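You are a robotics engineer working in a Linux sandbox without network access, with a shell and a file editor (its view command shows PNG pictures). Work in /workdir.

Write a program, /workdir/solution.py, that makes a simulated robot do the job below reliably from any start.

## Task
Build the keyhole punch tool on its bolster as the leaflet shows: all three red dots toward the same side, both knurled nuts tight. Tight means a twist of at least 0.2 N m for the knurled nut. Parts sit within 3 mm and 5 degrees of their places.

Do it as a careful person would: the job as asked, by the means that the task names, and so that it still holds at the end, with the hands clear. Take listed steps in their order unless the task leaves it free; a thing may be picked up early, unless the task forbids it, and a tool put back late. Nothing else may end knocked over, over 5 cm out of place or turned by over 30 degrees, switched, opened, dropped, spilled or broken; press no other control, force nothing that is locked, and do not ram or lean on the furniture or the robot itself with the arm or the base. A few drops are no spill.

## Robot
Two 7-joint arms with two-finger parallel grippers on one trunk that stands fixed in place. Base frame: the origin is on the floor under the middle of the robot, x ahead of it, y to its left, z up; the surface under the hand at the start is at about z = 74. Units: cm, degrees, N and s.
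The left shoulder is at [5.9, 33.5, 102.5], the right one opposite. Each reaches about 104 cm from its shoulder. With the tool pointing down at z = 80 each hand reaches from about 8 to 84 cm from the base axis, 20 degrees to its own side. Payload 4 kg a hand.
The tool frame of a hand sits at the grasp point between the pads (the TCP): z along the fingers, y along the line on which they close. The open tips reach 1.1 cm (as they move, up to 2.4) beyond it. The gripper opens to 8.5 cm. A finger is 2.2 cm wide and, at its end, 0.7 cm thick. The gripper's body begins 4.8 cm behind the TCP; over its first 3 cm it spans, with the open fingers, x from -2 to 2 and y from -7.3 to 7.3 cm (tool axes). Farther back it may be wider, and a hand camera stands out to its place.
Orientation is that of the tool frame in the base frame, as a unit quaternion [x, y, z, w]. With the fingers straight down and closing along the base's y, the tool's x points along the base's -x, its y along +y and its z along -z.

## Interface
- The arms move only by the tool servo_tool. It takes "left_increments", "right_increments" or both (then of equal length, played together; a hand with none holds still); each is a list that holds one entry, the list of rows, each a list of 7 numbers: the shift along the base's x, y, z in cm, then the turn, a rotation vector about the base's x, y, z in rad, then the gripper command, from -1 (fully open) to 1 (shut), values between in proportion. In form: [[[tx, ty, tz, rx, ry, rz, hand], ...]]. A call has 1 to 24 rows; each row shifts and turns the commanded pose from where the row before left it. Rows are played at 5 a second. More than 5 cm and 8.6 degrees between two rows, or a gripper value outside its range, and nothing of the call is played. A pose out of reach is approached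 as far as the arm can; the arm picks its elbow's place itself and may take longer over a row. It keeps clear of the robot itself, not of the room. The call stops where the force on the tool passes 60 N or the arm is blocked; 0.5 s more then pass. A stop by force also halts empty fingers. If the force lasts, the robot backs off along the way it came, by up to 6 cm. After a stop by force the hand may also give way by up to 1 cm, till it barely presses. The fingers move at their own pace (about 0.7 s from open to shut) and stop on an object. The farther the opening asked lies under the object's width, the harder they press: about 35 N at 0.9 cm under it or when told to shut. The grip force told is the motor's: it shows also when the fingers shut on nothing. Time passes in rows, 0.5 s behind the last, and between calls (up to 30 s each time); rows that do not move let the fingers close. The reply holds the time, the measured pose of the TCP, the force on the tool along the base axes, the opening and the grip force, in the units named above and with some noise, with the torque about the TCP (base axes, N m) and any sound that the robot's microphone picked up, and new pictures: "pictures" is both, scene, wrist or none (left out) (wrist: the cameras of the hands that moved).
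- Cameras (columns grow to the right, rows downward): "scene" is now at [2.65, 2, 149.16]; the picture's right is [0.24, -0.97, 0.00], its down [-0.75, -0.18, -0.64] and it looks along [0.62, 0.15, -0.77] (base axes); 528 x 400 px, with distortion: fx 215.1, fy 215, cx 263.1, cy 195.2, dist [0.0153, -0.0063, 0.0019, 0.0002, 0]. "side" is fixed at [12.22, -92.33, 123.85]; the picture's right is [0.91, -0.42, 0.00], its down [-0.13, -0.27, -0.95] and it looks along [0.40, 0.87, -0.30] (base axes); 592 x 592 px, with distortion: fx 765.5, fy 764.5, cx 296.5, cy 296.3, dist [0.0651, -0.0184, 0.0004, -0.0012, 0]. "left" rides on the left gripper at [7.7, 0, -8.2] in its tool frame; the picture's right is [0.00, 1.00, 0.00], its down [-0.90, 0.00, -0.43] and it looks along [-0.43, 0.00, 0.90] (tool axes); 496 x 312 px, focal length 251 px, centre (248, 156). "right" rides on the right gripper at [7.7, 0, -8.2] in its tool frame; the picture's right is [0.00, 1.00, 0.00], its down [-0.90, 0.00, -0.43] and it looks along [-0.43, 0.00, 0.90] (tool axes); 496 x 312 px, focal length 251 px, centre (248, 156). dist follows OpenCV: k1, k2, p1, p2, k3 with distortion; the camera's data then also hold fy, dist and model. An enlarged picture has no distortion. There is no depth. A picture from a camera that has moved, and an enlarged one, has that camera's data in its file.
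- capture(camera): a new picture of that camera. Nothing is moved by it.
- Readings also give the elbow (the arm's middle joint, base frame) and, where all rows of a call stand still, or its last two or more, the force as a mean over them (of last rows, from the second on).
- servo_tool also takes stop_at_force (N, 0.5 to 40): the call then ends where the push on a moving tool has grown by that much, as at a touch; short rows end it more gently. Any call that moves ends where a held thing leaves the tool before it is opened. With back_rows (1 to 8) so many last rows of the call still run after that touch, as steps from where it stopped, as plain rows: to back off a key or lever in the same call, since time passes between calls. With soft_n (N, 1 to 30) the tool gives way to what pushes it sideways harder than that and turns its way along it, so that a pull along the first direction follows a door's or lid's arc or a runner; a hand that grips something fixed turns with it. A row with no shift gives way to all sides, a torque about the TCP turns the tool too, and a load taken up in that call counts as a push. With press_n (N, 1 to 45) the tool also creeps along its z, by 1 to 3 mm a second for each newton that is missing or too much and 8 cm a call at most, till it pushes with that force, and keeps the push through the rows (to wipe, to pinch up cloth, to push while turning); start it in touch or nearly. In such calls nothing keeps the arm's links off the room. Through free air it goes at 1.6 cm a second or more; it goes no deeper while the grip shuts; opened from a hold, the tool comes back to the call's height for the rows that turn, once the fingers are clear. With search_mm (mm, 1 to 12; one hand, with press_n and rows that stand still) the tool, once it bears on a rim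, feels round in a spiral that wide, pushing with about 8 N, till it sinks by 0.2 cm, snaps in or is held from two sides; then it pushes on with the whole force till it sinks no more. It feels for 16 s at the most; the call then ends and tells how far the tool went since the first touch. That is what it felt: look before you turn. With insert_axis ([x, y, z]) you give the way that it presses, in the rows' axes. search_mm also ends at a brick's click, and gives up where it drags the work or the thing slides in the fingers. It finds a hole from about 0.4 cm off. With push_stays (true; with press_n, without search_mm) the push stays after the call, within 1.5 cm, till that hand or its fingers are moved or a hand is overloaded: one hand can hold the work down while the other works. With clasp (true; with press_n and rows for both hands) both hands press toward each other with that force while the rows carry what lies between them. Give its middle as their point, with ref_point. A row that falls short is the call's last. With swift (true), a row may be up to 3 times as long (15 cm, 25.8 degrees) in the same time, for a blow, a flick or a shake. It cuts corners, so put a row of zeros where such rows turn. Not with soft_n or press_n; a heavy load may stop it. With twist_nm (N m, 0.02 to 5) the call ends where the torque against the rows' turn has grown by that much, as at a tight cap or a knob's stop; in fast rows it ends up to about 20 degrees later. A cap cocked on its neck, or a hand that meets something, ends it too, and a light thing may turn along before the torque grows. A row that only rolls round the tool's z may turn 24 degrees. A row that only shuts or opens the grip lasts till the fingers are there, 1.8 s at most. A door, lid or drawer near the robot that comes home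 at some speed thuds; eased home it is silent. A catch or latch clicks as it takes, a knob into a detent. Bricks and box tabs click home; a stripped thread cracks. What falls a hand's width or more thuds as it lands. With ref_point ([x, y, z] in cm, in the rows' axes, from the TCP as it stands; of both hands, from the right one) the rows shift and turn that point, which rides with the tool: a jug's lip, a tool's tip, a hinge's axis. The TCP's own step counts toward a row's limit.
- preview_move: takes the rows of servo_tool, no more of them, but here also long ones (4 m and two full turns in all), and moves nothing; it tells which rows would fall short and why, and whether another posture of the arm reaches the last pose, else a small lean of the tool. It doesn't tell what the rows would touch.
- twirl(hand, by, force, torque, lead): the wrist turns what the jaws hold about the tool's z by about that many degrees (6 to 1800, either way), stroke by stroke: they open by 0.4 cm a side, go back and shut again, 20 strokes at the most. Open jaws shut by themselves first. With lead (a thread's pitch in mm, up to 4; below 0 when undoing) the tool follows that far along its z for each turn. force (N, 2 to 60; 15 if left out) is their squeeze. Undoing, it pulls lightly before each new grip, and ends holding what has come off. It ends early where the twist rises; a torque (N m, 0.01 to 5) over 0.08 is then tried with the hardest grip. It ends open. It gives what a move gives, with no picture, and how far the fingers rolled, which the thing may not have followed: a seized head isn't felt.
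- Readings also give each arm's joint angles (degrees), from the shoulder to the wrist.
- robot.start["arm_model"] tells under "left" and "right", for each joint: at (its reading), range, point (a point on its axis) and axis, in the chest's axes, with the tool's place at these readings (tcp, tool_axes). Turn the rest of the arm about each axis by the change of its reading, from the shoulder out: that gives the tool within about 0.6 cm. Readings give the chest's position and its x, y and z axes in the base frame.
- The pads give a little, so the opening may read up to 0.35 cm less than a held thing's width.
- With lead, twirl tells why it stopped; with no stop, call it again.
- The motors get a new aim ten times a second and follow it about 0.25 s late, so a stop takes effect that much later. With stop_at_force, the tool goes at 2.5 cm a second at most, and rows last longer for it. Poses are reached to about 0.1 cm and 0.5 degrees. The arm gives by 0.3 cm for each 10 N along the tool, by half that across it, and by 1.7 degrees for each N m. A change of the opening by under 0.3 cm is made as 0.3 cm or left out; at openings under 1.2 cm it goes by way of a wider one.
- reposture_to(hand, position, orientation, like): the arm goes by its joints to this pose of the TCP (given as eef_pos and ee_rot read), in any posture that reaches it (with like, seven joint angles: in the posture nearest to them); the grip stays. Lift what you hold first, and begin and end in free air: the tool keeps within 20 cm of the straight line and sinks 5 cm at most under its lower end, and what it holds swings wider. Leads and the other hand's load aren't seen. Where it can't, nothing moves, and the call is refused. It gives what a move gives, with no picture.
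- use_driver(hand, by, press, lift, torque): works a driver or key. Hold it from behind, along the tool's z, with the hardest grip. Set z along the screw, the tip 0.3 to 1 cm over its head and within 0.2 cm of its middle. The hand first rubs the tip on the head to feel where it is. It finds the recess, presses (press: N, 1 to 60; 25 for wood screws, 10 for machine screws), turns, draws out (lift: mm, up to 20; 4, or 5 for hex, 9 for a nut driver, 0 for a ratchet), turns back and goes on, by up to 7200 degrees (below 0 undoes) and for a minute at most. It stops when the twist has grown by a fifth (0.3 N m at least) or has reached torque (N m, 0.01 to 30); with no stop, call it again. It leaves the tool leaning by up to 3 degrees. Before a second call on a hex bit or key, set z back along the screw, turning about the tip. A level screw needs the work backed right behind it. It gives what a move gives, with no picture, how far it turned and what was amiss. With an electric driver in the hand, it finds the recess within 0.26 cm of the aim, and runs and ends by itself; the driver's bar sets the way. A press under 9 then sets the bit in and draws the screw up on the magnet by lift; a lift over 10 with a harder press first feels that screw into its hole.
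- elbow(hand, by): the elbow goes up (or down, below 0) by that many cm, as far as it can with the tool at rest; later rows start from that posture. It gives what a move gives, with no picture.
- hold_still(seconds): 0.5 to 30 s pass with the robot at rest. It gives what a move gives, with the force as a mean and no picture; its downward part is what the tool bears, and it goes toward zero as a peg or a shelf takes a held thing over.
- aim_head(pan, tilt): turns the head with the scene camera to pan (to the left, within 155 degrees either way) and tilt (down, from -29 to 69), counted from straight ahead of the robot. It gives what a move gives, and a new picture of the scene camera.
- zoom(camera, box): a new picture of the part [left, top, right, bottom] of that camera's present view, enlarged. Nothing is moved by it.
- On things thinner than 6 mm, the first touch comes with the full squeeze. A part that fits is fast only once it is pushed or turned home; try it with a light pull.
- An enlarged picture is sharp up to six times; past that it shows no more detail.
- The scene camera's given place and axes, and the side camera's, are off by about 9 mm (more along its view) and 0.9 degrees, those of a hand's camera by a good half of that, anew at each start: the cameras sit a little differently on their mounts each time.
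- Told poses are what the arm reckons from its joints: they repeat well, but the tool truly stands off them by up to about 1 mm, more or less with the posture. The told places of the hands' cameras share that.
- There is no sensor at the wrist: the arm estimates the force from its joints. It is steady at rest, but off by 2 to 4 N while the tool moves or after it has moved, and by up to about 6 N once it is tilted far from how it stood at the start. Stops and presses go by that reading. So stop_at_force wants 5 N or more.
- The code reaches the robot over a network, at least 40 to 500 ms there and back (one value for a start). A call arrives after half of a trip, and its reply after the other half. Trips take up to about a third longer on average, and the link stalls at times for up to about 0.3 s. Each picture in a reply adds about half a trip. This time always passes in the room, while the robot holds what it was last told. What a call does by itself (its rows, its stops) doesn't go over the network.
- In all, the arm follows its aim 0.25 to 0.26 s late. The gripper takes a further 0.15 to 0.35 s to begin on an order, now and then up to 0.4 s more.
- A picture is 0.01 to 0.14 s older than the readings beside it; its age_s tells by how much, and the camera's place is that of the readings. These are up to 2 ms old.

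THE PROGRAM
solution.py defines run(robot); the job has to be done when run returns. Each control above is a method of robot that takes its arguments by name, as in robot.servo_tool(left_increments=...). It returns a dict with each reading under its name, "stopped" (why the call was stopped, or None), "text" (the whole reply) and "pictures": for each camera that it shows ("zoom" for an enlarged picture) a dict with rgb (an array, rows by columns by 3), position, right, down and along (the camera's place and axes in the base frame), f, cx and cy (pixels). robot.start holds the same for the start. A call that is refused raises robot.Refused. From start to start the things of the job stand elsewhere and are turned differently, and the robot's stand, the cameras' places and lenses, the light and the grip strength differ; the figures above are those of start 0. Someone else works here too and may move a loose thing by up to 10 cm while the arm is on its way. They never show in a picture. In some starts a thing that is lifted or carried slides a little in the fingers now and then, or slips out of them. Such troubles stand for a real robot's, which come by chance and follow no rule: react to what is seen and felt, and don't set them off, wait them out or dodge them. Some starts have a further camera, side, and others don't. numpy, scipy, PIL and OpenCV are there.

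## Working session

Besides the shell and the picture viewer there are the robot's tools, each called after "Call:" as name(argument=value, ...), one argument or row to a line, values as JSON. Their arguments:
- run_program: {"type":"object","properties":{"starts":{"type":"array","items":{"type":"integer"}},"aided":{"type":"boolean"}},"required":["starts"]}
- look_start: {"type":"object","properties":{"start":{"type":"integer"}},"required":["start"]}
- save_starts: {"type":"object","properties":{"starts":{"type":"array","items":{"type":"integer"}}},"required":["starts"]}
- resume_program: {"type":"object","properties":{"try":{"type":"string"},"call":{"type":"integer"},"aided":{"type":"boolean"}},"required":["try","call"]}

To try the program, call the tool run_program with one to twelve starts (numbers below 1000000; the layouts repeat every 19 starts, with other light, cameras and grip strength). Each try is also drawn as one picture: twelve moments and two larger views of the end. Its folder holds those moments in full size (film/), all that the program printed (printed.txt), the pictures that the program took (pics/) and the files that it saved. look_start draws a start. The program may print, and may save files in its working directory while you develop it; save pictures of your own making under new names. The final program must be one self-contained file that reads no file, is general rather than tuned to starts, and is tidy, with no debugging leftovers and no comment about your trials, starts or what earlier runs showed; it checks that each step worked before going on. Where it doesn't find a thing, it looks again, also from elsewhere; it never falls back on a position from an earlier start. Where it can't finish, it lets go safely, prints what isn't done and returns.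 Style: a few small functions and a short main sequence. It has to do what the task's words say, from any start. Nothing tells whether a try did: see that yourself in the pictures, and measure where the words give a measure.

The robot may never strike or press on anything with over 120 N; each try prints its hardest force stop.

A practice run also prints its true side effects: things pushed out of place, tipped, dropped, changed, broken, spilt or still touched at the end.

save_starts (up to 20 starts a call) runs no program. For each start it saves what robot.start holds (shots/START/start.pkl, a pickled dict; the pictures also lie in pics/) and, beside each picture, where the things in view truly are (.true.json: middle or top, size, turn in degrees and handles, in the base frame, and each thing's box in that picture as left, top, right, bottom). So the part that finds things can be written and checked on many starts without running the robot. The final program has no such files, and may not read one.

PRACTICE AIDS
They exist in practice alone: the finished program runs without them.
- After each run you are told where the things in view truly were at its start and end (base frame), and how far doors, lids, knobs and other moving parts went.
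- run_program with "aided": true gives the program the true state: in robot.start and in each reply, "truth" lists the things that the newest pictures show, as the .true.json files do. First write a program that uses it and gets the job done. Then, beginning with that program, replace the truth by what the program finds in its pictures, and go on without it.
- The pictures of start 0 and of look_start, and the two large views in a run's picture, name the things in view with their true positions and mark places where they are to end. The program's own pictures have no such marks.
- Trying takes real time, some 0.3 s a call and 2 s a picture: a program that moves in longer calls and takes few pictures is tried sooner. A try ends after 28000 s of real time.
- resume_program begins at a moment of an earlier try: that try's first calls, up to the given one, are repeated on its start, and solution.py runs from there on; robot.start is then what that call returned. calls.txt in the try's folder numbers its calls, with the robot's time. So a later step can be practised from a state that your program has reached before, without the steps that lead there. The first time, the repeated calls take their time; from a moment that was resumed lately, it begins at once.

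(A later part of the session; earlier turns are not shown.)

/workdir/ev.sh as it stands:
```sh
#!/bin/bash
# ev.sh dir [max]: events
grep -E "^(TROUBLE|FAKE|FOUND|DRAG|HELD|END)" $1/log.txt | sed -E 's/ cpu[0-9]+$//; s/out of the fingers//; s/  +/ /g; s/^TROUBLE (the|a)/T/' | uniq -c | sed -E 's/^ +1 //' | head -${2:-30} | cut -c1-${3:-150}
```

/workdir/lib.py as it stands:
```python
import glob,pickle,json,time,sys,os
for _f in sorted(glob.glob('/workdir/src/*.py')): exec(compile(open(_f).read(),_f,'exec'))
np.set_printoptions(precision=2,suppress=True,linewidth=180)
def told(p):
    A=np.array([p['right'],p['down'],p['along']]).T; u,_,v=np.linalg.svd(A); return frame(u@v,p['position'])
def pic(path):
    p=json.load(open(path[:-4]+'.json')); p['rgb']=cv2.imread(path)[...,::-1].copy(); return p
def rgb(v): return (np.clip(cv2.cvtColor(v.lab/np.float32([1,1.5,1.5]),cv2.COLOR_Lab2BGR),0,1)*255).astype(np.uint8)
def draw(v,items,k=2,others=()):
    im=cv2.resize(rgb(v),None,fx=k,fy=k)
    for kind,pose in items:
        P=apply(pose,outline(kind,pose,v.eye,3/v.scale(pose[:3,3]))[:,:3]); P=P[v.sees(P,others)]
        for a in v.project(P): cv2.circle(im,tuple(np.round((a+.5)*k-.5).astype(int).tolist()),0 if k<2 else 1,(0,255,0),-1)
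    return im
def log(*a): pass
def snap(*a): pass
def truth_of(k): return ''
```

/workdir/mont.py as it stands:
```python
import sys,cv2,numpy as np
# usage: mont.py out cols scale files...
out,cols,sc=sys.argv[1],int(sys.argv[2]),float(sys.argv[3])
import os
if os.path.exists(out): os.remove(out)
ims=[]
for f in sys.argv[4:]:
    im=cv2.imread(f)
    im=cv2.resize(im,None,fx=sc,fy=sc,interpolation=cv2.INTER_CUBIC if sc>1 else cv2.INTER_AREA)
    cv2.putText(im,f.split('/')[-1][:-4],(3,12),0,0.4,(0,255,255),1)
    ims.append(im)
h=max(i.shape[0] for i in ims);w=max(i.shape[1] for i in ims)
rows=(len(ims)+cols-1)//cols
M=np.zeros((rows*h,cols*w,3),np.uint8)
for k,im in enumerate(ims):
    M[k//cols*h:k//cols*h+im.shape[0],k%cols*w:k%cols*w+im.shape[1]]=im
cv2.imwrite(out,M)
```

```bash
cd /workdir; cat src/h_*.py
```

```text
# ---------------------------------------------------------------- handling

TIGHT = 0.4  # N m, twice what is asked, since the twist is only estimated


def look_closely(cell, part, plan):
    """Brings the open fingers just over the part and measures its pose from there."""
    arm, kind, others = plan.arm, part.kind, cell.besides(part)
    make_way(cell, arm)
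    arm.opening = FULL_OPENING
    travel(arm, above(plan.start @ plan.grasp, 8), cell.things)
    view = arm.look(apply(plan.start, kind.hull), 2.5)
    pose, share = best_of(judge([view], kind, pose, others)
                          for pose in [plan.start] + scan([view], kind, plan.start, 1.5, 10, 0.06, 3))
    log('look1', (pose - plan.start)[:3, 3], rotation_between(plan.start, pose), round(share, 2)); p1 = pose  # DEV
    snap('look1', view, [(kind, pose)], others)  # DEV
    if share > FAIR:
        arm.opening = plan.opening
        arm.move(above(pose @ plan.grasp, 4))
        view = arm.look(apply(pose, kind.hull))
        pose, share = judge([view], kind, pose, others, spread=(0.2, 0.2, 0.03, 0.2, 0.2, 2))
        log('look2', (pose - p1)[:3, 3], rotation_between(p1, pose), round(share, 2), pose[:3, 3])  # DEV
        snap('look2', view, [(kind, pose)], others)  # DEV
    if share <= FAIR:
        raise Trouble(f"the {kind.name} is not where it was seen")
    part.pose = pose


def feel_down(arm, goal, beyond=0.0):
    """Lowers the tool gently until it bears on something; tells whether it got down to goal."""
    for _ in range(2):
        arm.move(above(goal, -beyond), 0.4, stop_at_force=8)
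        if arm.pose[2, 3] < goal[2, 3] + 0.2:
            return True
    return False


def pick(cell, part, plan):
    """Takes the part and lifts it a little."""
    arm = plan.arm
    look_closely(cell, part, plan)
    grasp = part.pose @ plan.grasp
    if not feel_down(arm, grasp):
        raise Trouble(f"the fingers met something beside the {part.kind.name}")
    arm.grip(plan.width - 1)
    if abs(arm.width - plan.width) > 0.4:
        raise Trouble(f"the fingers missed the {part.kind.name}")
    off = (inverse(arm.pose) @ grasp)[:3, 3]
    arm.load = Thing(part.kind, shift(off[0], 0, off[2]) @ inverse(plan.grasp))
    arm.move(above(arm.aim, 3.5), 1)


def correction(arm, things, around, others):
    """The small move that lays the things, as one body, on what the hand sees around these points."""
    view, pivot = arm.look(around, 4), shift(*around.mean(0))

    def moved(step):
        return pivot @ nudge(step) @ inverse(pivot)

    step, share = fit(lambda s: [(view, view.pose, t.kind, moved(s) @ t.pose) for t in things],
                      (0.2, 0.2, 0.05, 0.1, 0.1, 0.7), (5, 3), [t for t in others if t not in things])
    log('base', step, round(share, 2)); snap('base', view, [(t.kind, moved(step) @ t.pose) for t in things], [t for t in others if t not in things])  # DEV
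    return moved(step * (share > 0.3))


def held_pose(view, kind, expected, tool):
    """Where the held part is: as expected, slid down, or swung about the pads, if that fits clearly better."""
    pads = shift(*apply(tool, 1.8 * Z)) @ turn(Z, bearing(tool[:3, 1]) - 90)

    def shown(pose):
        return max(1, len(Trace(view, view.pose, kind, pose, (), 1).points))

    def match(guess, spread, handicap):
        pose, share = refine([view], kind, guess, spread, (8, 5, 3), pivot=pads)
        return pose, share * min(1, shown(pose) / shown(expected)) - handicap

    kept = match(expected, (0.1, 0.04, 0.04, 0.4, 0.7, 0.4), 0)
    slid = best_of(match(above(expected, -drop), (0.02, 0.04, 0.3, 0.4, 0.7, 0.4), 0.05) for drop in (0.3, 0.6, 0.9))
    swung = best_of(match(pads @ shift(x, 0, z) @ turn(Y, pitch) @ inverse(pads) @ expected,
                          (0.15, 0.04, 0.15, 0.4, 8, 0.4), 0.1)
                    for x, z, pitch in itertools.product((-0.3, 0, 0.3), (-0.3, 0, 0.3), (-10, 0, 10)))
    log('held', *[f'{(p - expected)[:3, 3]} {s:.2f}' for p, s in (kept, slid, swung)], round(length(rotation_between(expected, swung[0])), 1))  # DEV
    return best_of([kept, slid, swung])[0]


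def measure_load(arm):
    """Finds how the part sits in the fingers by now."""
    kind = arm.load.kind
    view = arm.look(apply(arm.pose @ arm.load.pose, kind.hull), 0.8)
    pose = held_pose(view, kind, arm.pose @ arm.load.pose, arm.pose)
    snap('held', view, [(kind, pose)], [], arm.pose, arm.pose @ arm.load.pose)  # DEV
    arm.load.pose = inverse(arm.pose) @ pose
    return Thing(kind, pose)


def work_in(arm, goal, depth):
    """Slides the load into its seat, feeling round for the opening where it catches; tells whether it is home."""
    arm.move(above(goal, depth + 0.4), 1, stop_at_force=10)
    if feel_down(arm, goal, 0.3):
        return True
    for circle in (2, 4) if depth else ():
        arm.play([arm.aim] * 3, press_n=12, search_mm=circle, insert_axis=[0, 0, -1])
        log('searched', (arm.pose - goal)[:3, 3])  # DEV
        if arm.pose[2, 3] < goal[2, 3] + 0.25:
            break
    return arm.pose[2, 3] < goal[2, 3] + 0.45


def let_go(arm, rise):
    arm.load = None
    arm.grip(min(max(arm.width + 0.8, arm.opening), FULL_OPENING))
    arm.move(above(arm.aim, rise), 1.5)


def put(cell, arm, part, goal):
    """Sets the held part down at the goal and lets go; tells whether it got there."""
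    others = cell.besides(part)
    for _ in range(3):
        travel(arm, above(goal.pose @ inverse(arm.load.pose), goal.depth + 2), others)
        load, target = measure_load(arm), goal.pose
        if goal.base:
            target = correction(arm, [goal.base], apply(target, part.kind.hull), others + [load]) @ target
        tool = target @ inverse(arm.load.pose)
        if work_in(arm, tool, goal.depth):
            log('home', (arm.pose - tool)[:3, 3])  # DEV
            part.pose = target
            let_go(arm, max(goal.depth, part.kind.height) + 3)
            return True
        arm.move(above(arm.aim, tool[2, 3] + goal.depth + 2 - arm.aim[2, 3]), 1)
    return False


def put_back(cell, arm, part):
    """Empties the hand after a mishap and lifts it clear."""
    with suppress(Trouble):
        if arm.load:
            sunk = gaps(part.kind, part.pose, cell.things).min() < -0.5
            if put(cell, arm, part, Goal(part.pose, 2.5 * sunk)):
                return
            feel_down(arm, part.pose @ inverse(arm.load.pose))
    let_go(arm, 6)


def transfer(cell, part, plan):
    """Moves the part as planned. If it does not go in, it is put back; after any mishap its place is forgotten."""
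    log('=====', part.kind.name, 'to seat' if plan.goal.seat else 'aside', plan.goal.pose[:3, 3], plan.arm.side, round(plan.cost, 1), round(plan.width, 1), 'up', round(plan.start[2, 2], 1), round(plan.goal.pose[2, 2], 1), 'lean', *[round(np.degrees(np.arcsin((p @ plan.grasp)[2, 0]))) for p in (plan.start, plan.goal.pose)])  # DEV
    try:
        pick(cell, part, plan)
        if not put(cell, plan.arm, part, plan.goal):
            raise Trouble(f"the {part.kind.name} does not go into its place")
    except Trouble:
        cell.forget(part, part.pose if plan.arm.load else plan.arm.pose)
        put_back(cell, plan.arm, part)
        raise
    if not plan.goal.base:
        part.pose = resting(part.kind, part.pose, [*apply(part.pose, part.kind.middle)[:2], BENCH])


def stations(cell, part, ways, drop=0.0):
    """Groups of goals at which the part, turned in one of these ways, can be left for a while; the handiest first."""
    kind, others = part.kind, cell.besides(part)
    if kind in TRAY_HOLES and upright(ways[0]):
        return [sockets(cell, kind, others)]
    spots = np.array([(x, y, BENCH + drop) for x in (43, 50, 57, 64) for y in range(-35, 36, 7)])
    room = np.min([gap_to(spots + Z, thing.kind.solids, thing.pose) for thing in others], 0)
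    yaws, groups = range(0, (kind.period or 1) if abs(ways[0][2, 2]) > 0.9 else 360, 45), []
    for spot in spots[np.argsort(0.1 * length(spots[:, :2] - HANDY) - np.minimum(room, 9))]:
        poses = [resting(kind, turn(Z, yaw) @ way, spot) for yaw in yaws for way in ways]
        goals = [Goal(pose) for pose in poses if all(gaps(kind, pose, others)[1:] > 2.5)]
        groups += [goals] * bool(goals)
        if len(groups) == 4:
            break
    return groups


def next_move(cell, part, goals):
    """The next move on the part's way to the goals, or None; without goals, one that merely sets it aside.

    A tumbled part is first stood up, a quarter turn at a time. What no hand can do at once goes by way of a free place.
    """
    kind, uprightness = part.kind, part.pose[2, 2]
    plan = partial(plan_move, cell.arms, kind, things=cell.besides(part))
    if goals and not upright(part.pose):
        goals = sum(stations(cell, part, tipped(kind, [90 if uprightness < -0.7 else 0]), 0.4), [])
    direct = goals and plan(part.pose, goals)
    if direct:
        return direct
    angle = min((0, *kind.tumbles), key=lambda angle: abs(np.cos(np.radians(angle)) - uprightness))
    for group in stations(cell, part, tipped(kind, [angle])):
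        detours = [plan(part.pose, [goal]) for goal in group] if plan(part.pose, group) else []
        for detour in sorted(filter(None, detours), key=lambda detour: detour.cost):
            if not goals or plan(detour.goal.pose, goals):
                return detour
    return None


def blockers(cell, part):
    """The loose parts that keep the fingers from the part."""
    plan = plan_pick(cell.arms, part.kind, part.pose, set(cell.things) - set(cell.loose()))
    return [other for other in cell.loose()
            if plan and other is not part and crowding(plan.start @ plan.grasp, plan.opening, [other]) == np.inf]


def drag(cell, part):
    """Draws a part that cannot be gripped where it lies a little into the open; it is then looked for anew."""
    others = cell.besides(part)
    way = way_out(cell.arms, part, others)
    cost, arm, tool = plan_drag(cell.arms, part, way, others)
    log('DRAG', part.kind.name, part.place, way, arm.side, round(cost, 1), tool[:3, 2])  # DEV
    if cost < np.inf:
        make_way(cell, arm)
        arm.opening = 0
        travel(arm, above(tool, 4), cell.things)
        if feel_down(arm, above(tool, 0.2)):
            stroke = line(arm.aim, shift(*way) @ arm.aim, 0.35)
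            arm.play([arm.aim] * 5 + stroke, press_n=10, insert_axis=[0, 0, -1])
        arm.move(above(arm.aim, 5), 1.5)
    cell.forget(part, part.pose)


def sits(kind, pose, goal):
    """Whether a part in this pose is home at the goal."""
    offsets = (apply(pose, kind.hull) - apply(home, kind.hull) for home in alike(kind, goal.pose))
    return any(length(off[:, :2]).max() < 0.45 and off[:, 2].max() < 0.25 for off in offsets)


def check_seated(cell, arm, part, goal):
    """Looks whether the part sits in its place; if that is not plain, it will be looked for."""
    others = cell.besides(part)
    view = arm.look(apply(part.pose, part.kind.hull), 1)
    pose, share = judge([view], part.kind, part.pose, others, spread=(0.15, 0.15, 0.03, 0.3, 0.3, 1))
    log('done', (pose - part.pose)[:3, 3], rotation_between(part.pose, pose), round(share, 2)); snap('done', view, [(part.kind, pose)], others)  # DEV
    if share < (FAIR if part.kind.radius > 5 else SURE) or not sits(part.kind, pose, goal):
        cell.forget(part, part.pose)
        raise Trouble(f"the {part.kind.name} does not sit in its place")
    part.pose, part.seat = goal.pose, goal.seat


def advance(cell, seat):
    """Makes the next move toward filling the seat; what lies loose on the bolster comes first."""
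    for kind in HOLDS:
        while cell.missing(kind):
            cell.things.append(search(cell, kind))
    goal, bolster = cell.goal(seat), cell.bolster
    parts = sorted((part for part in cell.loose() if part.kind is seat.kind),
                   key=lambda part: part.place @ (bolster.place - goal.pose[:3, 3]))
    for part in parts:
        if sits(part.kind, part.pose, goal):
            part.pose, part.seat = above(goal.pose, min(0, part.place[2] - goal.pose[2, 3])), seat
            return
    astray = [part for part in cell.loose() if BOLSTER.solids[0].side_gap(apply(inverse(bolster.pose), part.place)) < 0]
    wanted = astray or parts
    for part in itertools.chain(wanted, (other for part in wanted for other in blockers(cell, part))):
        plan = next_move(cell, part, [goal] * (part in parts))
        if plan:
            transfer(cell, part, plan)
            if plan.goal.seat:
                check_seated(cell, plan.arm, part, plan.goal)
            return
    drag(cell, wanted[0])


def slack(cell, nut):
    """How far the nut still has to go down its thread."""
    return max(0, nut.place[2] - cell.goal(nut.seat).pose[2, 3] + THREAD)


def twist_reached(stopped):
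    """The twist, in N m, at which a twirl ended for this reason."""
    slipped = re.search(r"at about ([\d.]+) N m", stopped)
    return TIGHT if "rose to the torque" in stopped else float(slipped[1]) if slipped else 0.0


def turn_nut(cell, nut, until_tight):
    """Screws the nut down to the end of its slack, or on until it is tight."""
    others, limit = cell.besides(nut), 360 * slack(cell, nut) / PITCH + 1440 * until_tight
    plan = plan_pick(cell.arms, NUT, nut.pose, others, tilts=[0])
    if not plan:
        raise Stuck("no hand can get at a nut")
    arm, turned, stopped = plan.arm, 0, ""
    make_way(cell, arm)
    arm.opening = plan.opening
    travel(arm, above(plan.start @ plan.grasp, 5), cell.things)
    plate = cell.goal(nut.seat).base
    if not feel_down(arm, correction(arm, [nut, plate], apply(nut.pose, NUT.hull), others) @ plan.start @ plan.grasp):
        stopped = "the fingers met something"
    while turned < limit - 10 and not stopped:
        reply = cell.robot.twirl(hand=arm.side, by=min(limit - turned, 1800), lead=10 * PITCH, torque=TIGHT)
        arm.read(reply)
        turned, stopped = turned + max(reply["fingers rolled"], 10), reply["stopped"] or ""
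    log('nut', nut.place, arm.side, turned, stopped)  # DEV
    arm.aim, arm.opening = arm.pose, max(arm.width, arm.opening)
    arm.move(above(arm.aim, 5), 1.5)
    arm.move(arm.aim @ turn(Z, -arm.roll_sense * arm.joints[-1]))
    nut.pose = above(nut.pose, -min(turned / 360 * PITCH, slack(cell, nut)))
    if (stopped or until_tight) and (twist_reached(stopped) < 0.6 * TIGHT or slack(cell, nut) > 0.25):
        cell.forget(nut, nut.pose)
        raise Trouble(f"a nut could not be screwed down ({stopped})")


def tighten(cell):
    """Runs one nut down, so that the shank plate stays level, then tightens both in turn, twice."""
    first, second = (thing for thing in cell.things if thing.kind is NUT)
    if slack(cell, first) > PITCH:
        turn_nut(cell, first, until_tight=False)
    for nut in (second, first) * 2:
        turn_nut(cell, nut, until_tight=True)
    cell.tight = True


# ---------------------------------------------------------------- the job


def open_steps(cell):
    """What is still to do, in the leaflet's order, as pairs of a name and a function."""
    return ([("finding the parts", survey)] * (cell.first_look is None)
            + [("fitting a " + seat.kind.name, partial(advance, seat=seat)) for seat in cell.free_seats()]
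            + [("tightening the nuts", tighten)] * (not cell.tight))


def build(cell):
    """Works at the first open step until none is left; after a mishap it tries again."""
    tries = Counter()
    while steps := open_steps(cell):
        name, step = steps[0]
        tries[len(steps)] += 1
        if tries[len(steps)] > 12:
            raise Stuck(f"{name} does not succeed")
        with suppress(Trouble):
            with logged(cell):  # DEV
                step(cell)  # DEV
            continue  # DEV
            step(cell)


def run(robot):
    robot = Spy(robot)  # DEV
    cell = Cell(robot)
    prepare(cell)  # DEV
    try:
        build(cell)
    except (Stuck, robot.Refused) as reason:
        print(f"Stopped, as {reason}. Not done: {', '.join(name for name, _ in open_steps(cell))}.")
    with suppress(Stuck, robot.Refused):
        make_way(cell)
    final(cell)  # DEV
```

```bash
cd /workdir; sed -i 's/FOUND|HELD/FOUND|DRAG|HELD/' ev.sh; for s in 0 1 8 17; do echo "--- $s"; ./ev.sh runs/017_start$s 30 170; done
```

```text
--- 0
FAKE keyhole die [65.87 8.09 81.52]
T keyhole die slipped 
FOUND keyhole die [62.05 -3.63 77.88] [ 0. -0. 1.] 0.92 [([62.0, -3.6, 77.9], 0, -90.0)]
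FAKE round die [67.96 11.34 80. ]
T round die slipped 
FOUND round die [68.26 11.56 77.42] [0.35 0.27 0.9 ] 0.62 [([68.0, 17.7, 76.5], 0, -158.0), ([68.2, 11.5, 77.4], 26, -154.0)]
T stock guide is not where it was seen
FOUND stock guide [56.77 32.91 74.53] [-0. -0. 1.] 0.84 [([56.7, 32.8, 74.5], 0, 149.0), ([51.1, 14.4, 74.5], 0, 11.0)]
FAKE stock guide [60.53 11.68 82.51]
T stock guide slipped 
FOUND stock guide [57.91 13.06 74.53] [-0. -0. 1.] 0.77 [([68.0, 19.7, 77.3], 0, 90.0), ([57.8, 13.0, 74.5], 0, -28.0)]
FAKE punch plate [74.64 37.43 85.01]
T punch plate slipped 
FOUND punch plate [74.45 40.65 75.97] [-0. -0. 1.] 0.8 [([74.4, 40.5, 75.9], 0, -97.0)]
FAKE round punch [68.78 17.44 87.58]
T round punch slipped 
T round punch is not to be found
END cpu400 mem 236 tight False
--- 1
T round die is not where it was seen
FOUND round die [ 61.9 -15.12 77.98] [-0. 0. 1.] 0.83 [([62.0, -15.1, 77.9], 0, -68.0), ([59.3, -19.4, 77.9], 0, -90.0)]
FAKE stock guide [63.58 9.48 81.28]
T stock guide slipped 
FOUND stock guide [73.49 5.92 74.53] [ 0. -0. 1.] 0.84 [([48.8, -3.2, 74.5], 0, -82.0), ([73.5, 5.9, 74.5], 180, -130.0)]
FAKE guide pillar [65.44 6.72 80.68]
T guide pillar slipped 
FOUND guide pillar [69.46 4.56 74.8 ] [-0.02 -1. 0. ] 0.74 [([73.7, -13.6, 79.0], 0, -90.0), ([73.7, -19.4, 79.0], 0, -90.0)]
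DRAG guide pillar [69.58 9.26 74.8 ] [1.5 0. 0. ] left 3.3 [ 0.17 -0. -0.98]
FOUND guide pillar [69.76 4.62 74.8 ] [ 0.04 1. -0. ] 0.6 [([73.7, -13.6, 79.0], 0, -90.0), ([73.7, -19.4, 79.0], 0, -90.0)]
DRAG guide pillar [69.56 -0.08 74.8 ] [1.5 0. 0. ] left 2.3 [-0. 0. -1.]
FOUND guide pillar [70.25 4.59 74.8 ] [ 0.04 1. -0. ] 0.56 [([73.7, -13.6, 79.0], 0, -90.0), ([73.7, -19.4, 79.0], 0, -90.0)]
DRAG guide pillar [70.05 -0.1 74.8 ] [1.5 0. 0. ] left 2.1 [ 0.17 -0. -0.98]
FOUND guide pillar [71.69 4.54 74.8 ] [ 0.04 1. -0. ] 0.6 [([73.7, -13.6, 79.0], 0, -90.0), ([73.7, -19.4, 79.0], 0, -90.0)]
T guide pillar is not where it was seen
FOUND guide pillar [71.69 4.54 74.8 ] [ 0.04 1. -0. ] 0.58 [([73.7, -13.6, 79.0], 0, -90.0), ([73.7, -19.4, 79.0], 0, -90.0)]
FAKE die spring [62.96 12.68 85.86]
T die spring slipped 
FOUND die spring [63.69 10.3 80.1 ] [ 0.2 -0.98 0. ] 0.6 [([63.7, 10.3, 80.1], 90, 11.0), ([66.5, -19.4, 78.3], 0, -90.0)]
HELD UP
FAKE shank plate [62.97 4.52 87.58]
T shank plate slipped 
T shank plate is not to be found
END cpu402 mem 237 tight False
--- 8
FAKE stock guide [69.97 18.81 82.5 ]
T stock guide slipped 
FOUND stock guide [71.27 17.14 75.43] [0. 0. 1.] 0.89 [([43.2, 16.6, 74.5], 0, -124.0), ([71.3, 17.2, 75.4], 180, 66.0)]
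FAKE stock guide [57.94 9.36 79.74]
T stock guide slipped 
FOUND stock guide [58. 9.34 77.36] [-0. 0. 1.] 0.85 [([43.2, 16.6, 74.5], 0, -124.0), ([58.0, 19.7, 77.4], 180, 90.0)]
FAKE guide pillar [57.95 22.56 80.03]
T guide pillar slipped 
FOUND guide pillar [62.43 29.48 76.16] [-0.25 0.91 -0.33] 0.65 [([72.4, -3.8, 79.0], 0, -88.0), ([72.6, -9.6, 79.0], 0, -88.0)]
DRAG guide pillar [63.59 25.18 77.68] [1.41 0.51 0. ] left 0.0 [-0. 0. -1.]
FOUND guide pillar [63.67 29.78 74.78] [-0.4 0.91 -0. ] 0.73 [([72.4, -3.8, 79.0], 0, -88.0), ([72.6, -9.6, 79.0], 0, -88.0)]
T guide pillar slipped 
FOUND guide pillar [57.98 22.7 79.1 ] [-0. -0. 1.] 0.71 [([72.4, -3.8, 79.0], 0, -88.0), ([72.6, -9.6, 79.0], 0, -88.0)]
FAKE stripper plate [56.28 25.62 86.34]
T stripper plate slipped 
FOUND stripper plate [55.29 32.6 75.87] [-0.01 0.17 0.99] 0.8 [([53.3, 44.4, 74.4], 0, -7.0)]
FAKE punch plate [58.06 14.5 85.89]
T punch plate slipped 
T punch plate is not to be found
END cpu340 mem 235 tight False
--- 17
FAKE stripper plate [55.45 13.02 85.62]
T stripper plate slipped 
FOUND stripper plate [57.35 21.77 75.11] [-0.13 -0.24 0.96] 0.84 [([57.4, 21.8, 75.1], 164, 152.0)]
DRAG stripper plate [57.41 21.86 74.73] [-3.06 2.57 0. ] left 0.1 [-0. 0. -1.]
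FOUND stripper plate [55.78 22.82 75.13] [-0.13 -0.25 0.96] 0.85 [([55.8, 22.8, 75.2], 163, 152.0)]
FAKE punch plate [59.07 27.83 84.95]
T punch plate slipped 
T punch plate is not to be found
END cpu289 mem 236 tight False
```

```bash
cd /workdir; for s in 9 13; do echo "--- $s"; ./ev.sh runs/017_start$s 45 170; done
```

```text
--- 9
FAKE guide pillar [ 65.06 -11.16 82.31]
T guide pillar slipped 
FOUND guide pillar [ 71.49 -17.85 81.49] [ 0. -0. 1.] 0.94 [([58.0, 12.7, 79.1], 0, -60.0), ([71.6, -17.8, 81.5], 0, -71.0)]
FAKE keyhole punch [57.85 4.12 86.38]
T keyhole punch slipped 
FOUND keyhole punch [57.39 4.45 83.39] [0.55 0.83 0.12] 0.66 [([57.4, 4.4, 83.4], 82, -124.0)]
DRAG keyhole punch [56.02 2.39 83.08] [-3.76 -1.37 0. ] left 0.0 [-0. 0. -1.]
FOUND keyhole punch [42.79 7.31 74.76] [ 0.98 -0.16 0.12] 0.83 [([42.8, 7.2, 74.8], 82, 171.0)]
DRAG keyhole punch [40.34 7.7 74.46] [ 3.06 -2.57 0. ] right 0.0 [-0. -0. -1.]
FOUND keyhole punch [45.88 4.76 74.76] [ 0.98 -0.17 0.12] 0.84 [([45.9, 4.7, 74.8], 82, 171.0)]
DRAG keyhole punch [43.44 5.17 74.45] [ 0.69 -3.94 0. ] right 0.3 [-0. -0. -1.]
FOUND keyhole punch [46.63 1.09 74.76] [ 0.98 -0.18 0.12] 0.84 [([46.6, 1.0, 74.8], 82, 170.0)]
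DRAG keyhole punch [44.19 1.54 74.45] [ 0.69 -3.94 0. ] left 0.0 [-0. 0. -1.]
FOUND keyhole punch [47.06 -2.93 74.75] [ 0.98 -0.18 0.12] 0.8 [([47.1, -2.9, 74.8], 82, 170.0)]
DRAG keyhole punch [44.62 -2.49 74.44] [-0.69 3.94 0. ] left 0.0 [-0. 0. -1.]
FOUND keyhole punch [46.17 1.17 74.77] [ 0.98 -0.18 0.12] 0.83 [([46.2, 1.1, 74.8], 82, 170.0)]
DRAG keyhole punch [43.73 1.61 74.47] [ 0.69 -3.94 0. ] left 0.0 [-0. 0. -1.]
FOUND keyhole punch [46.51 -2.73 74.77] [ 0.98 -0.18 0.12] 0.8 [([46.6, -2.7, 74.8], 82, 170.0)]
DRAG keyhole punch [44.07 -2.28 74.46] [0.69 3.94 0. ] left 0.0 [-0. 0. -1.]
FOUND keyhole punch [47.1 1.31 74.74] [ 0.98 -0.18 0.12] 0.82 [([47.1, 1.2, 74.8], 82, 170.0)]
DRAG keyhole punch [44.66 1.75 74.44] [-0.69 -3.94 0. ] left 0.1 [-0. 0. -1.]
FOUND keyhole punch [46.19 -2.6 74.75] [ 0.98 -0.18 0.12] 0.82 [([46.3, -2.6, 74.8], 82, 170.0)]
DRAG keyhole punch [43.75 -2.17 74.45] [0.69 3.94 0. ] left 0.0 [-0. 0. -1.]
FOUND keyhole punch [46.72 1.52 74.75] [ 0.98 -0.18 0.12] 0.52 [([46.7, 1.4, 74.8], 82, 170.0)]
DRAG keyhole punch [44.28 1.97 74.44] [ 0.69 -3.94 0. ] left 0.0 [-0. 0. -1.]
FOUND keyhole punch [47.14 -2.36 74.76] [ 0.98 -0.18 0.12] 0.82 [([47.2, -2.3, 74.8], 82, 170.0)]
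DRAG keyhole punch [44.7 -1.92 74.45] [-0.69 3.94 0. ] left 0.0 [-0. 0. -1.]
END cpu1603 mem 236 tight False
--- 13
T keyhole die is not where it was seen
FOUND keyhole die [ 62.22 -35.88 77.91] [ 0. -0. 1.] 0.97 [([62.3, -35.8, 77.9], 0, -90.0)]
FAKE stock guide [ 62.94 -10.75 82.29]
T stock guide slipped 
FOUND stock guide [ 65.2 -19.34 74.6 ] [ 0.13 0.99 -0. ] 0.74 [([63.0, -0.3, 77.3], 0, 90.0), ([65.3, -19.3, 74.6], 90, 92.0)]
DRAG stock guide [ 65.12 -19.89 74.6 ] [-4. 0. 0.] right 0.5 [-0. -0. -1.]
FOUND stock guide [ 61.3 -19.27 74.63] [-0.13 -0.99 0. ] 0.76 [([63.0, -0.3, 77.3], 0, 90.0), ([61.4, -19.2, 74.6], 90, -92.0)]
DRAG stock guide [ 61.38 -18.72 74.63] [-3.76 1.37 0. ] right 5.3 [-0. -0. -1.]
FOUND stock guide [ 61.28 -19.25 74.63] [-0.13 -0.99 0. ] 0.76 [([63.0, -0.3, 77.3], 0, 90.0), ([61.4, -19.2, 74.6], 90, -92.0)]
DRAG stock guide [ 61.35 -18.71 74.63] [-3.76 1.37 0. ] right 5.3 [-0. -0. -1.]
FOUND stock guide [ 61.29 -19.26 74.63] [-0.13 -0.99 0. ] 0.79 [([63.0, -0.3, 77.3], 0, 90.0), ([61.4, -19.2, 74.6], 90, -92.0)]
DRAG stock guide [ 61.37 -18.72 74.63] [-3.76 1.37 0. ] right 5.3 [-0. -0. -1.]
FOUND stock guide [ 61.32 -19.25 74.61] [-0.13 -0.99 0. ] 0.79 [([63.0, -0.3, 77.3], 0, 90.0), ([61.4, -19.2, 74.6], 90, 82.0)]
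DRAG stock guide [ 61.39 -18.7 74.61] [-3.76 1.37 0. ] right 5.4 [-0. -0. -1.]
FOUND stock guide [ 61.31 -19.26 74.62] [-0.13 -0.99 0. ] 0.8 [([63.0, -0.3, 77.3], 0, 90.0), ([61.4, -19.2, 74.6], 90, 82.0)]
DRAG stock guide [ 61.38 -18.71 74.62] [-3.76 1.37 0. ] right 5.4 [-0. -0. -1.]
FOUND stock guide [ 61.31 -19.24 74.65] [-0.13 -0.99 0. ] 0.78 [([63.0, -0.3, 77.3], 0, 90.0), ([61.4, -19.2, 74.6], 90, 77.0)]
DRAG stock guide [ 61.39 -18.69 74.65] [-3.76 1.37 0. ] right 5.1 [-0. -0. -1.]
FOUND stock guide [ 61.34 -19.22 74.62] [-0.13 -0.99 0. ] 0.78 [([63.0, -0.3, 77.3], 0, 90.0), ([61.4, -19.2, 74.6], 90, 77.0)]
DRAG stock guide [ 61.41 -18.68 74.62] [-3.76 1.37 0. ] right 5.3 [-0. -0. -1.]
FOUND stock guide [ 61.34 -19.24 74.61] [-0.13 -0.99 0. ] 0.8 [([63.0, -0.3, 77.3], 0, 90.0), ([61.4, -19.2, 74.6], 90, -89.0)]
DRAG stock guide [ 61.41 -18.69 74.61] [-3.76 1.37 0. ] right 5.4 [-0. -0. -1.]
FOUND stock guide [ 61.35 -19.24 74.61] [-0.13 -0.99 0. ] 0.8 [([63.0, -0.3, 77.3], 0, 90.0), ([61.4, -19.2, 74.6], 90, 84.0)]
DRAG stock guide [ 61.42 -18.69 74.61] [-3.76 1.37 0. ] right 5.4 [-0. -0. -1.]
FOUND stock guide [ 61.39 -19.23 74.64] [-0.13 -0.99 0. ] 0.79 [([63.0, -0.3, 77.3], 0, 90.0), ([61.5, -19.1, 74.6], 90, -90.0)]
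DRAG stock guide [ 61.47 -18.68 74.64] [-3.76 1.37 0. ] right 5.1 [-0. -0. -1.]
END cpu283 mem 236 tight False
```

```bash
cd /workdir; ls runs/017_start0 | grep -v '^v[0-9]' | grep -v '^state' ; ls runs/017_start0/film | head -20
```

```text
calls.txt
film
film.png
final.png
log.txt
pics
printed.txt
solution.py
views.pkl
00_0s.png
01_52s.png
02_94s.png
03_191s.png
04_319s.png
05_514s.png
06_795s.png
07_997s.png
08_1241s.png
09_1456s.png
10_1801s.png
11_2108s.png
```

```bash
cd /workdir; for s in 0 1 8 17; do echo "--- $s"; tac runs/017_start$s/log.txt | sed '/^FAKE/q' | tac | grep -E "^(FAKE|inspect|strays|   \[v)" | head -14 | cut -c1-190 | tr '\n' '~' | sed 's/~   \[v/ [v/g' | tr '~' '\n'; done
```

```text
--- 0
FAKE round punch [68.78 17.44 87.58]
inspect [68.97 17.56 75.5 ] 8 2 [69.7 22.4 80.5][-0. -0.  1.] 0.36 [64.1 23.9 77.8][-0.71  0.    0.71] 0.34 [v103 call 374] [v104 call 374]
strays [[78.0, 4.0], [62.0, 14.0]] [6.   5.88]
inspect [77.5  4.2 75.5] 8 2 [72.5 -2.4 78.9][ 0.04 -0.11  0.99] 0.65 [84.4 -3.7 84.9][-0.7   0.05  0.71] 0.32 [v105 call 388] [v106 call 388]
inspect [72.53 -2.37 78.86] 2 3 [73.2 -2.5 79. ][-0.05 -0.06  1.  ] 0.23 [72.3 -3.3 78.8][-0.71 -0.    0.71] 0.10 [v107 call 396] [v108 call 396] [v109 call 396]
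inspect [61.6 14.1 75.5] 8 2 [65.3 19.7 80.5][ 0. -0.  1.] 0.32 [67.9 17.7 81.5][-0.  0.  1.] 0.22 [v110 call 402]
--- 1
FAKE shank plate [62.97  4.52 87.58]
inspect [62.91  4.51 75.5 ] 8 2 [63.1  4.7 85. ][ 0.2  -0.09  0.98] 0.29 [62.5 10.6 84. ][ 0.   -0.18  0.98] 0.20 [v135 call 521] [v136 call 521]
strays [[75.0, -14.0], [63.0, -10.0], [80.0, 10.0]] [ 2.95  5.33 22.78]
inspect [79.6  9.9 75.5] 8 2 [81.4  8.8 80.1][-0.   -0.19  0.98] 0.19 [87.6 10.6 80.2][-0.01  0.12  0.99] 0.18 [v137 call 534] [v138 call 534]
inspect [63.1 -9.9 75.5] 8 2 [62.4 -1.3 79.7][ 0.   -0.02  1.  ] 0.24 [62.6 -2.3 84.1][-0.03 -0.2   0.98] 0.17 [v139 call 540] [v140 call 540]
inspect [ 74.8 -13.8  75.5] 8 2 [ 79.3 -19.1  79.1][0.04 0.1  0.99] 0.19 [69.3 -9.  79.2][0.01 0.01 1.  ] 0.15 [v141 call 546] [v142 call 546]
--- 8
FAKE punch plate [58.06 14.5  85.89]
inspect [58.04 14.47 75.5 ] 8 2 [61.8 13.4 78.8][-0. -0.  1.] 0.18 [58.1 14.5 80.8][-0.08  0.05  1.  ] 0.14 [v092 call 356] [v093 call 356]
strays [[73.0, -4.0], [58.0, -0.0], [68.0, 11.0]] [ 3.12  2.8  22.21]
inspect [67.9 11.4 75.5] 8 2 [69.7 15.5 75.9][ 0. -0.  1.] 0.34 [69.9 17.8 75.9][ 0. -0.  1.] 0.31 [v094 call 369] [v095 call 369]
inspect [73.3 -3.6 75.5] 8 2 [73.5 -4.7 79.9][0. 0. 1.] 0.10 [ 73.8 -10.6  79.5][-0.  0.  1.] 0.10 [v096 call 375] [v097 call 375]
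inspect [57.7 -0.  75.5] 8 2 [50.5  8.8 79. ][ 0.01 -0.11  0.99] 0.12 [65.6  8.7 78.6][ 0.1  -0.1   0.99] 0.12 [v098 call 381] [v099 call 381]
--- 17
FAKE punch plate [59.07 27.83 84.95]
inspect [59.09 27.95 75.5 ] 8 2 [56.7 31.7 76. ][0. 0. 1.] 0.31 [57.3 33.7 76. ][0. 0. 1.] 0.28 [v069 call 271] [v070 call 271]
strays [[55.0, 24.0], [55.0, 37.0]] [14.33  9.15]
inspect [54.7 24.  75.5] 8 2 [53.5 31.6 76.3][-0.01  0.09  1.  ] 0.31 [56.6 31.7 76.8][ 0.05 -0.38  0.92] 0.29 [v071 call 284] [v072 call 284]
inspect [55.3 36.6 75.5] 8 2 [57.1 29.5 75.6][-0. -0.  1.] 0.23 [57.5 31.4 77.8][0.   0.15 0.99] 0.22 [v073 call 290] [v074 call 290]
inspect [62.5 33.  75.5] 8 2 [56.8 31.7 76. ][-0. -0.  1.] 0.31 [55.1 27.4 75.6][-0. -0.  1.] 0.27 [v075 call 296] [v076 call 296]
```

```bash
cd /workdir; python3 mont.py /tmp/m.jpg 2 1 runs/017_start0/v105_* runs/017_start0/v106_* runs/017_start1/v137_* runs/017_start1/v138_* runs/017_start8/v094_* runs/017_start8/v095_* runs/017_start17/v069_* runs/017_start17/v070_*; cat r1.py vw.py
```

```text
from vw import *
import re,ast
class R: pass
def groups(d):
    Rr=recs(d); L=open(d+'/log.txt').read().split('\n'); G=[]
    for r in Rr:
        if not r['name'].startswith('insp'): continue
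        if G and G[-1][-1]['n']==r['n']-1 and G[-1][0]['name']==r['name'] and np.allclose(G[-1][0]['extra'][0],r['extra'][0]): G[-1].append(r)
        else: G.append([r])
    out=[]
    for g in G:
        i=[j for j,l in enumerate(L) if l.startswith(f"   [v{g[0]['n']:03d} ")][0]
        f=[l for l in L[i:] if l.startswith('FOUND')]
        T=ast.literal_eval(f[0][f[0].index('[(['):]) if f and '[([' in f[0] else []
        T={'016_start2':[([58.8,-9.3,78.6],93,0)],'016_start5':[([58,4.3,77.2],45,0)]}.get(d[5:],T) if not f else T
        if g[0]['items'][0][0]=='knurled nut' and f: T=T+[([float(x) for x in re.search(r'\[([^]]*)\]',f[0])[1].split()],0,0)]
        out.append((g,T))
    return out
def mkcell(d,g):
    r=R(); r.start=pickle.load(open(f"shots/{int(d.split('start')[1])%19}/start.pkl",'rb')); c=Cell(r)
    fs=sorted(int(f.split('state')[-1][:-4]) for f in glob.glob(d+'/state*.pkl')); n=max(x for x in fs if x<=g[0]['call'])
    c.things=[Thing(K[k],p,None if s is None else STEPS[s]) for k,p,s in pickle.load(open(f'{d}/state{n}.pkl','rb'))[0]]; c.bolster,c.tray=c.things[:2]; return c
import lib
def replay(d,g):
    c=mkcell(d,g); V=[view(r) for r in g]; lib.look_round=lambda *a:V; kind=K[g[0]['items'][0][0]]
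    return c,V,kind,lib.inspect(c,kind,g[0]['extra'][0],int(g[0]['name'][4:]),())
if __name__=='__main__':
  for d in sys.argv[1:]:
    seen=[]; neg=[]; line=[]
    for g,T in groups(d):
        key=(g[0]['name'],g[0]['items'][0][0],*np.round(g[0]['extra'][0][:2]/1.5))
        if key in seen: continue
        seen.append(key); spot=g[0]['extra'][0]; rad=int(g[0]['name'][4:]); kind=K[g[0]['items'][0][0]]
        known=[apply(p,kind.middle) for n,p in g[0]['others'] if n==kind.name]
        T=[t for t in T if abs(np.array(t[0])-spot)[:2].max()<rad+1 and all(length(k-t[0])>1 for k in known)]
        if not T and rad==8 and len([1 for x in neg if x[0]==8])>12: continue
        t0=time.time(); c,V,kind,F=replay(d,g)
        err=lambda p:min([length(apply(p,kind.middle)-t[0]) for t in T]+[99])
        good=max([s for p,s in F if err(p)<.5]+[0]); bad=max([(s,tuple(apply(p,kind.middle).round().astype(int).tolist())) for p,s in F if err(p)>1]+[(0,())])
        def col(p):
            h=apply(p,kind.hull); top=h[abs(h[:,2]-apply(p,kind.face*Z)[2])<.4] if upright(p) else h; return colour_at(V,top+.3*(top.mean(0)-top),c.things)
        for tag,m in (('T',[f for f in F if err(f[0])<.5][:1]),('F',[f for f in F if err(f[0])>3 and f[1]>.36][:1])):
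            for p,s in m: print(tag,kind.name.replace(' ','_'),round(s,2),round(p[2,2],1),col(p),d[9:],g[0]['n'],file=open('/tmp/col.txt','a'))
        if T: line.append(f"{kind.name.split()[0][:2]}{kind.name.split()[1][:3]}{rad} {good*100:.0f}/{bad[0]*100:.0f}"+(f"!v{g[0]['n']}" if good<bad[0]+.08 or good<.45 else ''))
        else: neg.append((rad,round(bad[0]*100),g[0]['n'],bad[1]))
    print(d[9:],', '.join(line),'NEG',sorted(neg,key=lambda x:-x[1])[:3],flush=True)
from lib import *
K={k.name:k for k in [*HOLDS,BOLSTER,TRAY,LEAFLET]}
def recs(d):
    out=[]
    if not os.path.exists(d+'/views.pkl'): return out
    with open(d+'/views.pkl','rb') as f:
        while 1:
            try: r=pickle.load(f)
            except Exception: break
            r['dir']=d; out.append(r)
    return out
@lru_cache(None)
def zooms(d):
    calls=[int(l.split()[0]) for l in open(d+'/calls.txt') if l.split()[0].isdigit() and 'zoom' in l]
    return dict(zip(calls,sorted(glob.glob(d+'/pics/*_zoom.png'),key=lambda f:int(f.split('/')[-1].split('_')[0]))))
def view(r):
    p=pic(zooms(r['dir'])[r['call']])
    return View(p,r['pose'],np.eye(4),[Thing(gripper(round(w,1),False),q) for w,q in r['fingers']],1+(p['f']>800))
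def others(r): return [Thing(K[n],p) for n,p in r['others']]
def crop(r,kind,pose,size=330,overlay=True,oth=()):
    p=pic(zooms(r['dir'])[r['call']]); v=View(p,r['pose'],np.eye(4),view(r).blinds)
    P=v.project(apply(pose,kind.hull)); c=(P.min(0)+P.max(0))/2; h=(P.max(0)-P.min(0)).max()*.6; k=size/2/h
    im=cv2.warpAffine(p['rgb'][...,::-1],np.array([[k,0,size/2-k*c[0]],[0,k,size/2-k*c[1]]]),(size,size),flags=cv2.INTER_CUBIC)
    if overlay:
        Q=apply(pose,outline(kind,pose,v.eye,9/k/v.scale(pose[:3,3]))[:,:3]); Q=Q[v.sees(Q,oth)]
        for a in v.project(Q): cv2.circle(im,tuple(np.round((a-c)*k+size/2).astype(int).tolist()),1,(0,255,0),-1)
    return im
def sheet(ims,cols,name):
    ims=ims+[ims[0]*0]*(-len(ims)%cols); cv2.imwrite(name,np.vstack([np.hstack(ims[i:i+cols]) for i in range(0,len(ims),cols)]))
def state(d,i=-1): return pickle.load(open(sorted(glob.glob(d+'/state*.pkl'),key=lambda f:int(f.split('state')[-1][:-4]))[i],'rb'))
def overviews(d):
    he=state(d)[2]; Zs=zooms(d)
    calls=[int(l.split()[0]) for l in open(d+'/calls.txt') if 'aim_head' in l]
    return [(lambda c=c:[View(p,told_camera(p),he) for p in (pic(Zs[c+i]) for i in range(1,7))]) for c in calls]
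```

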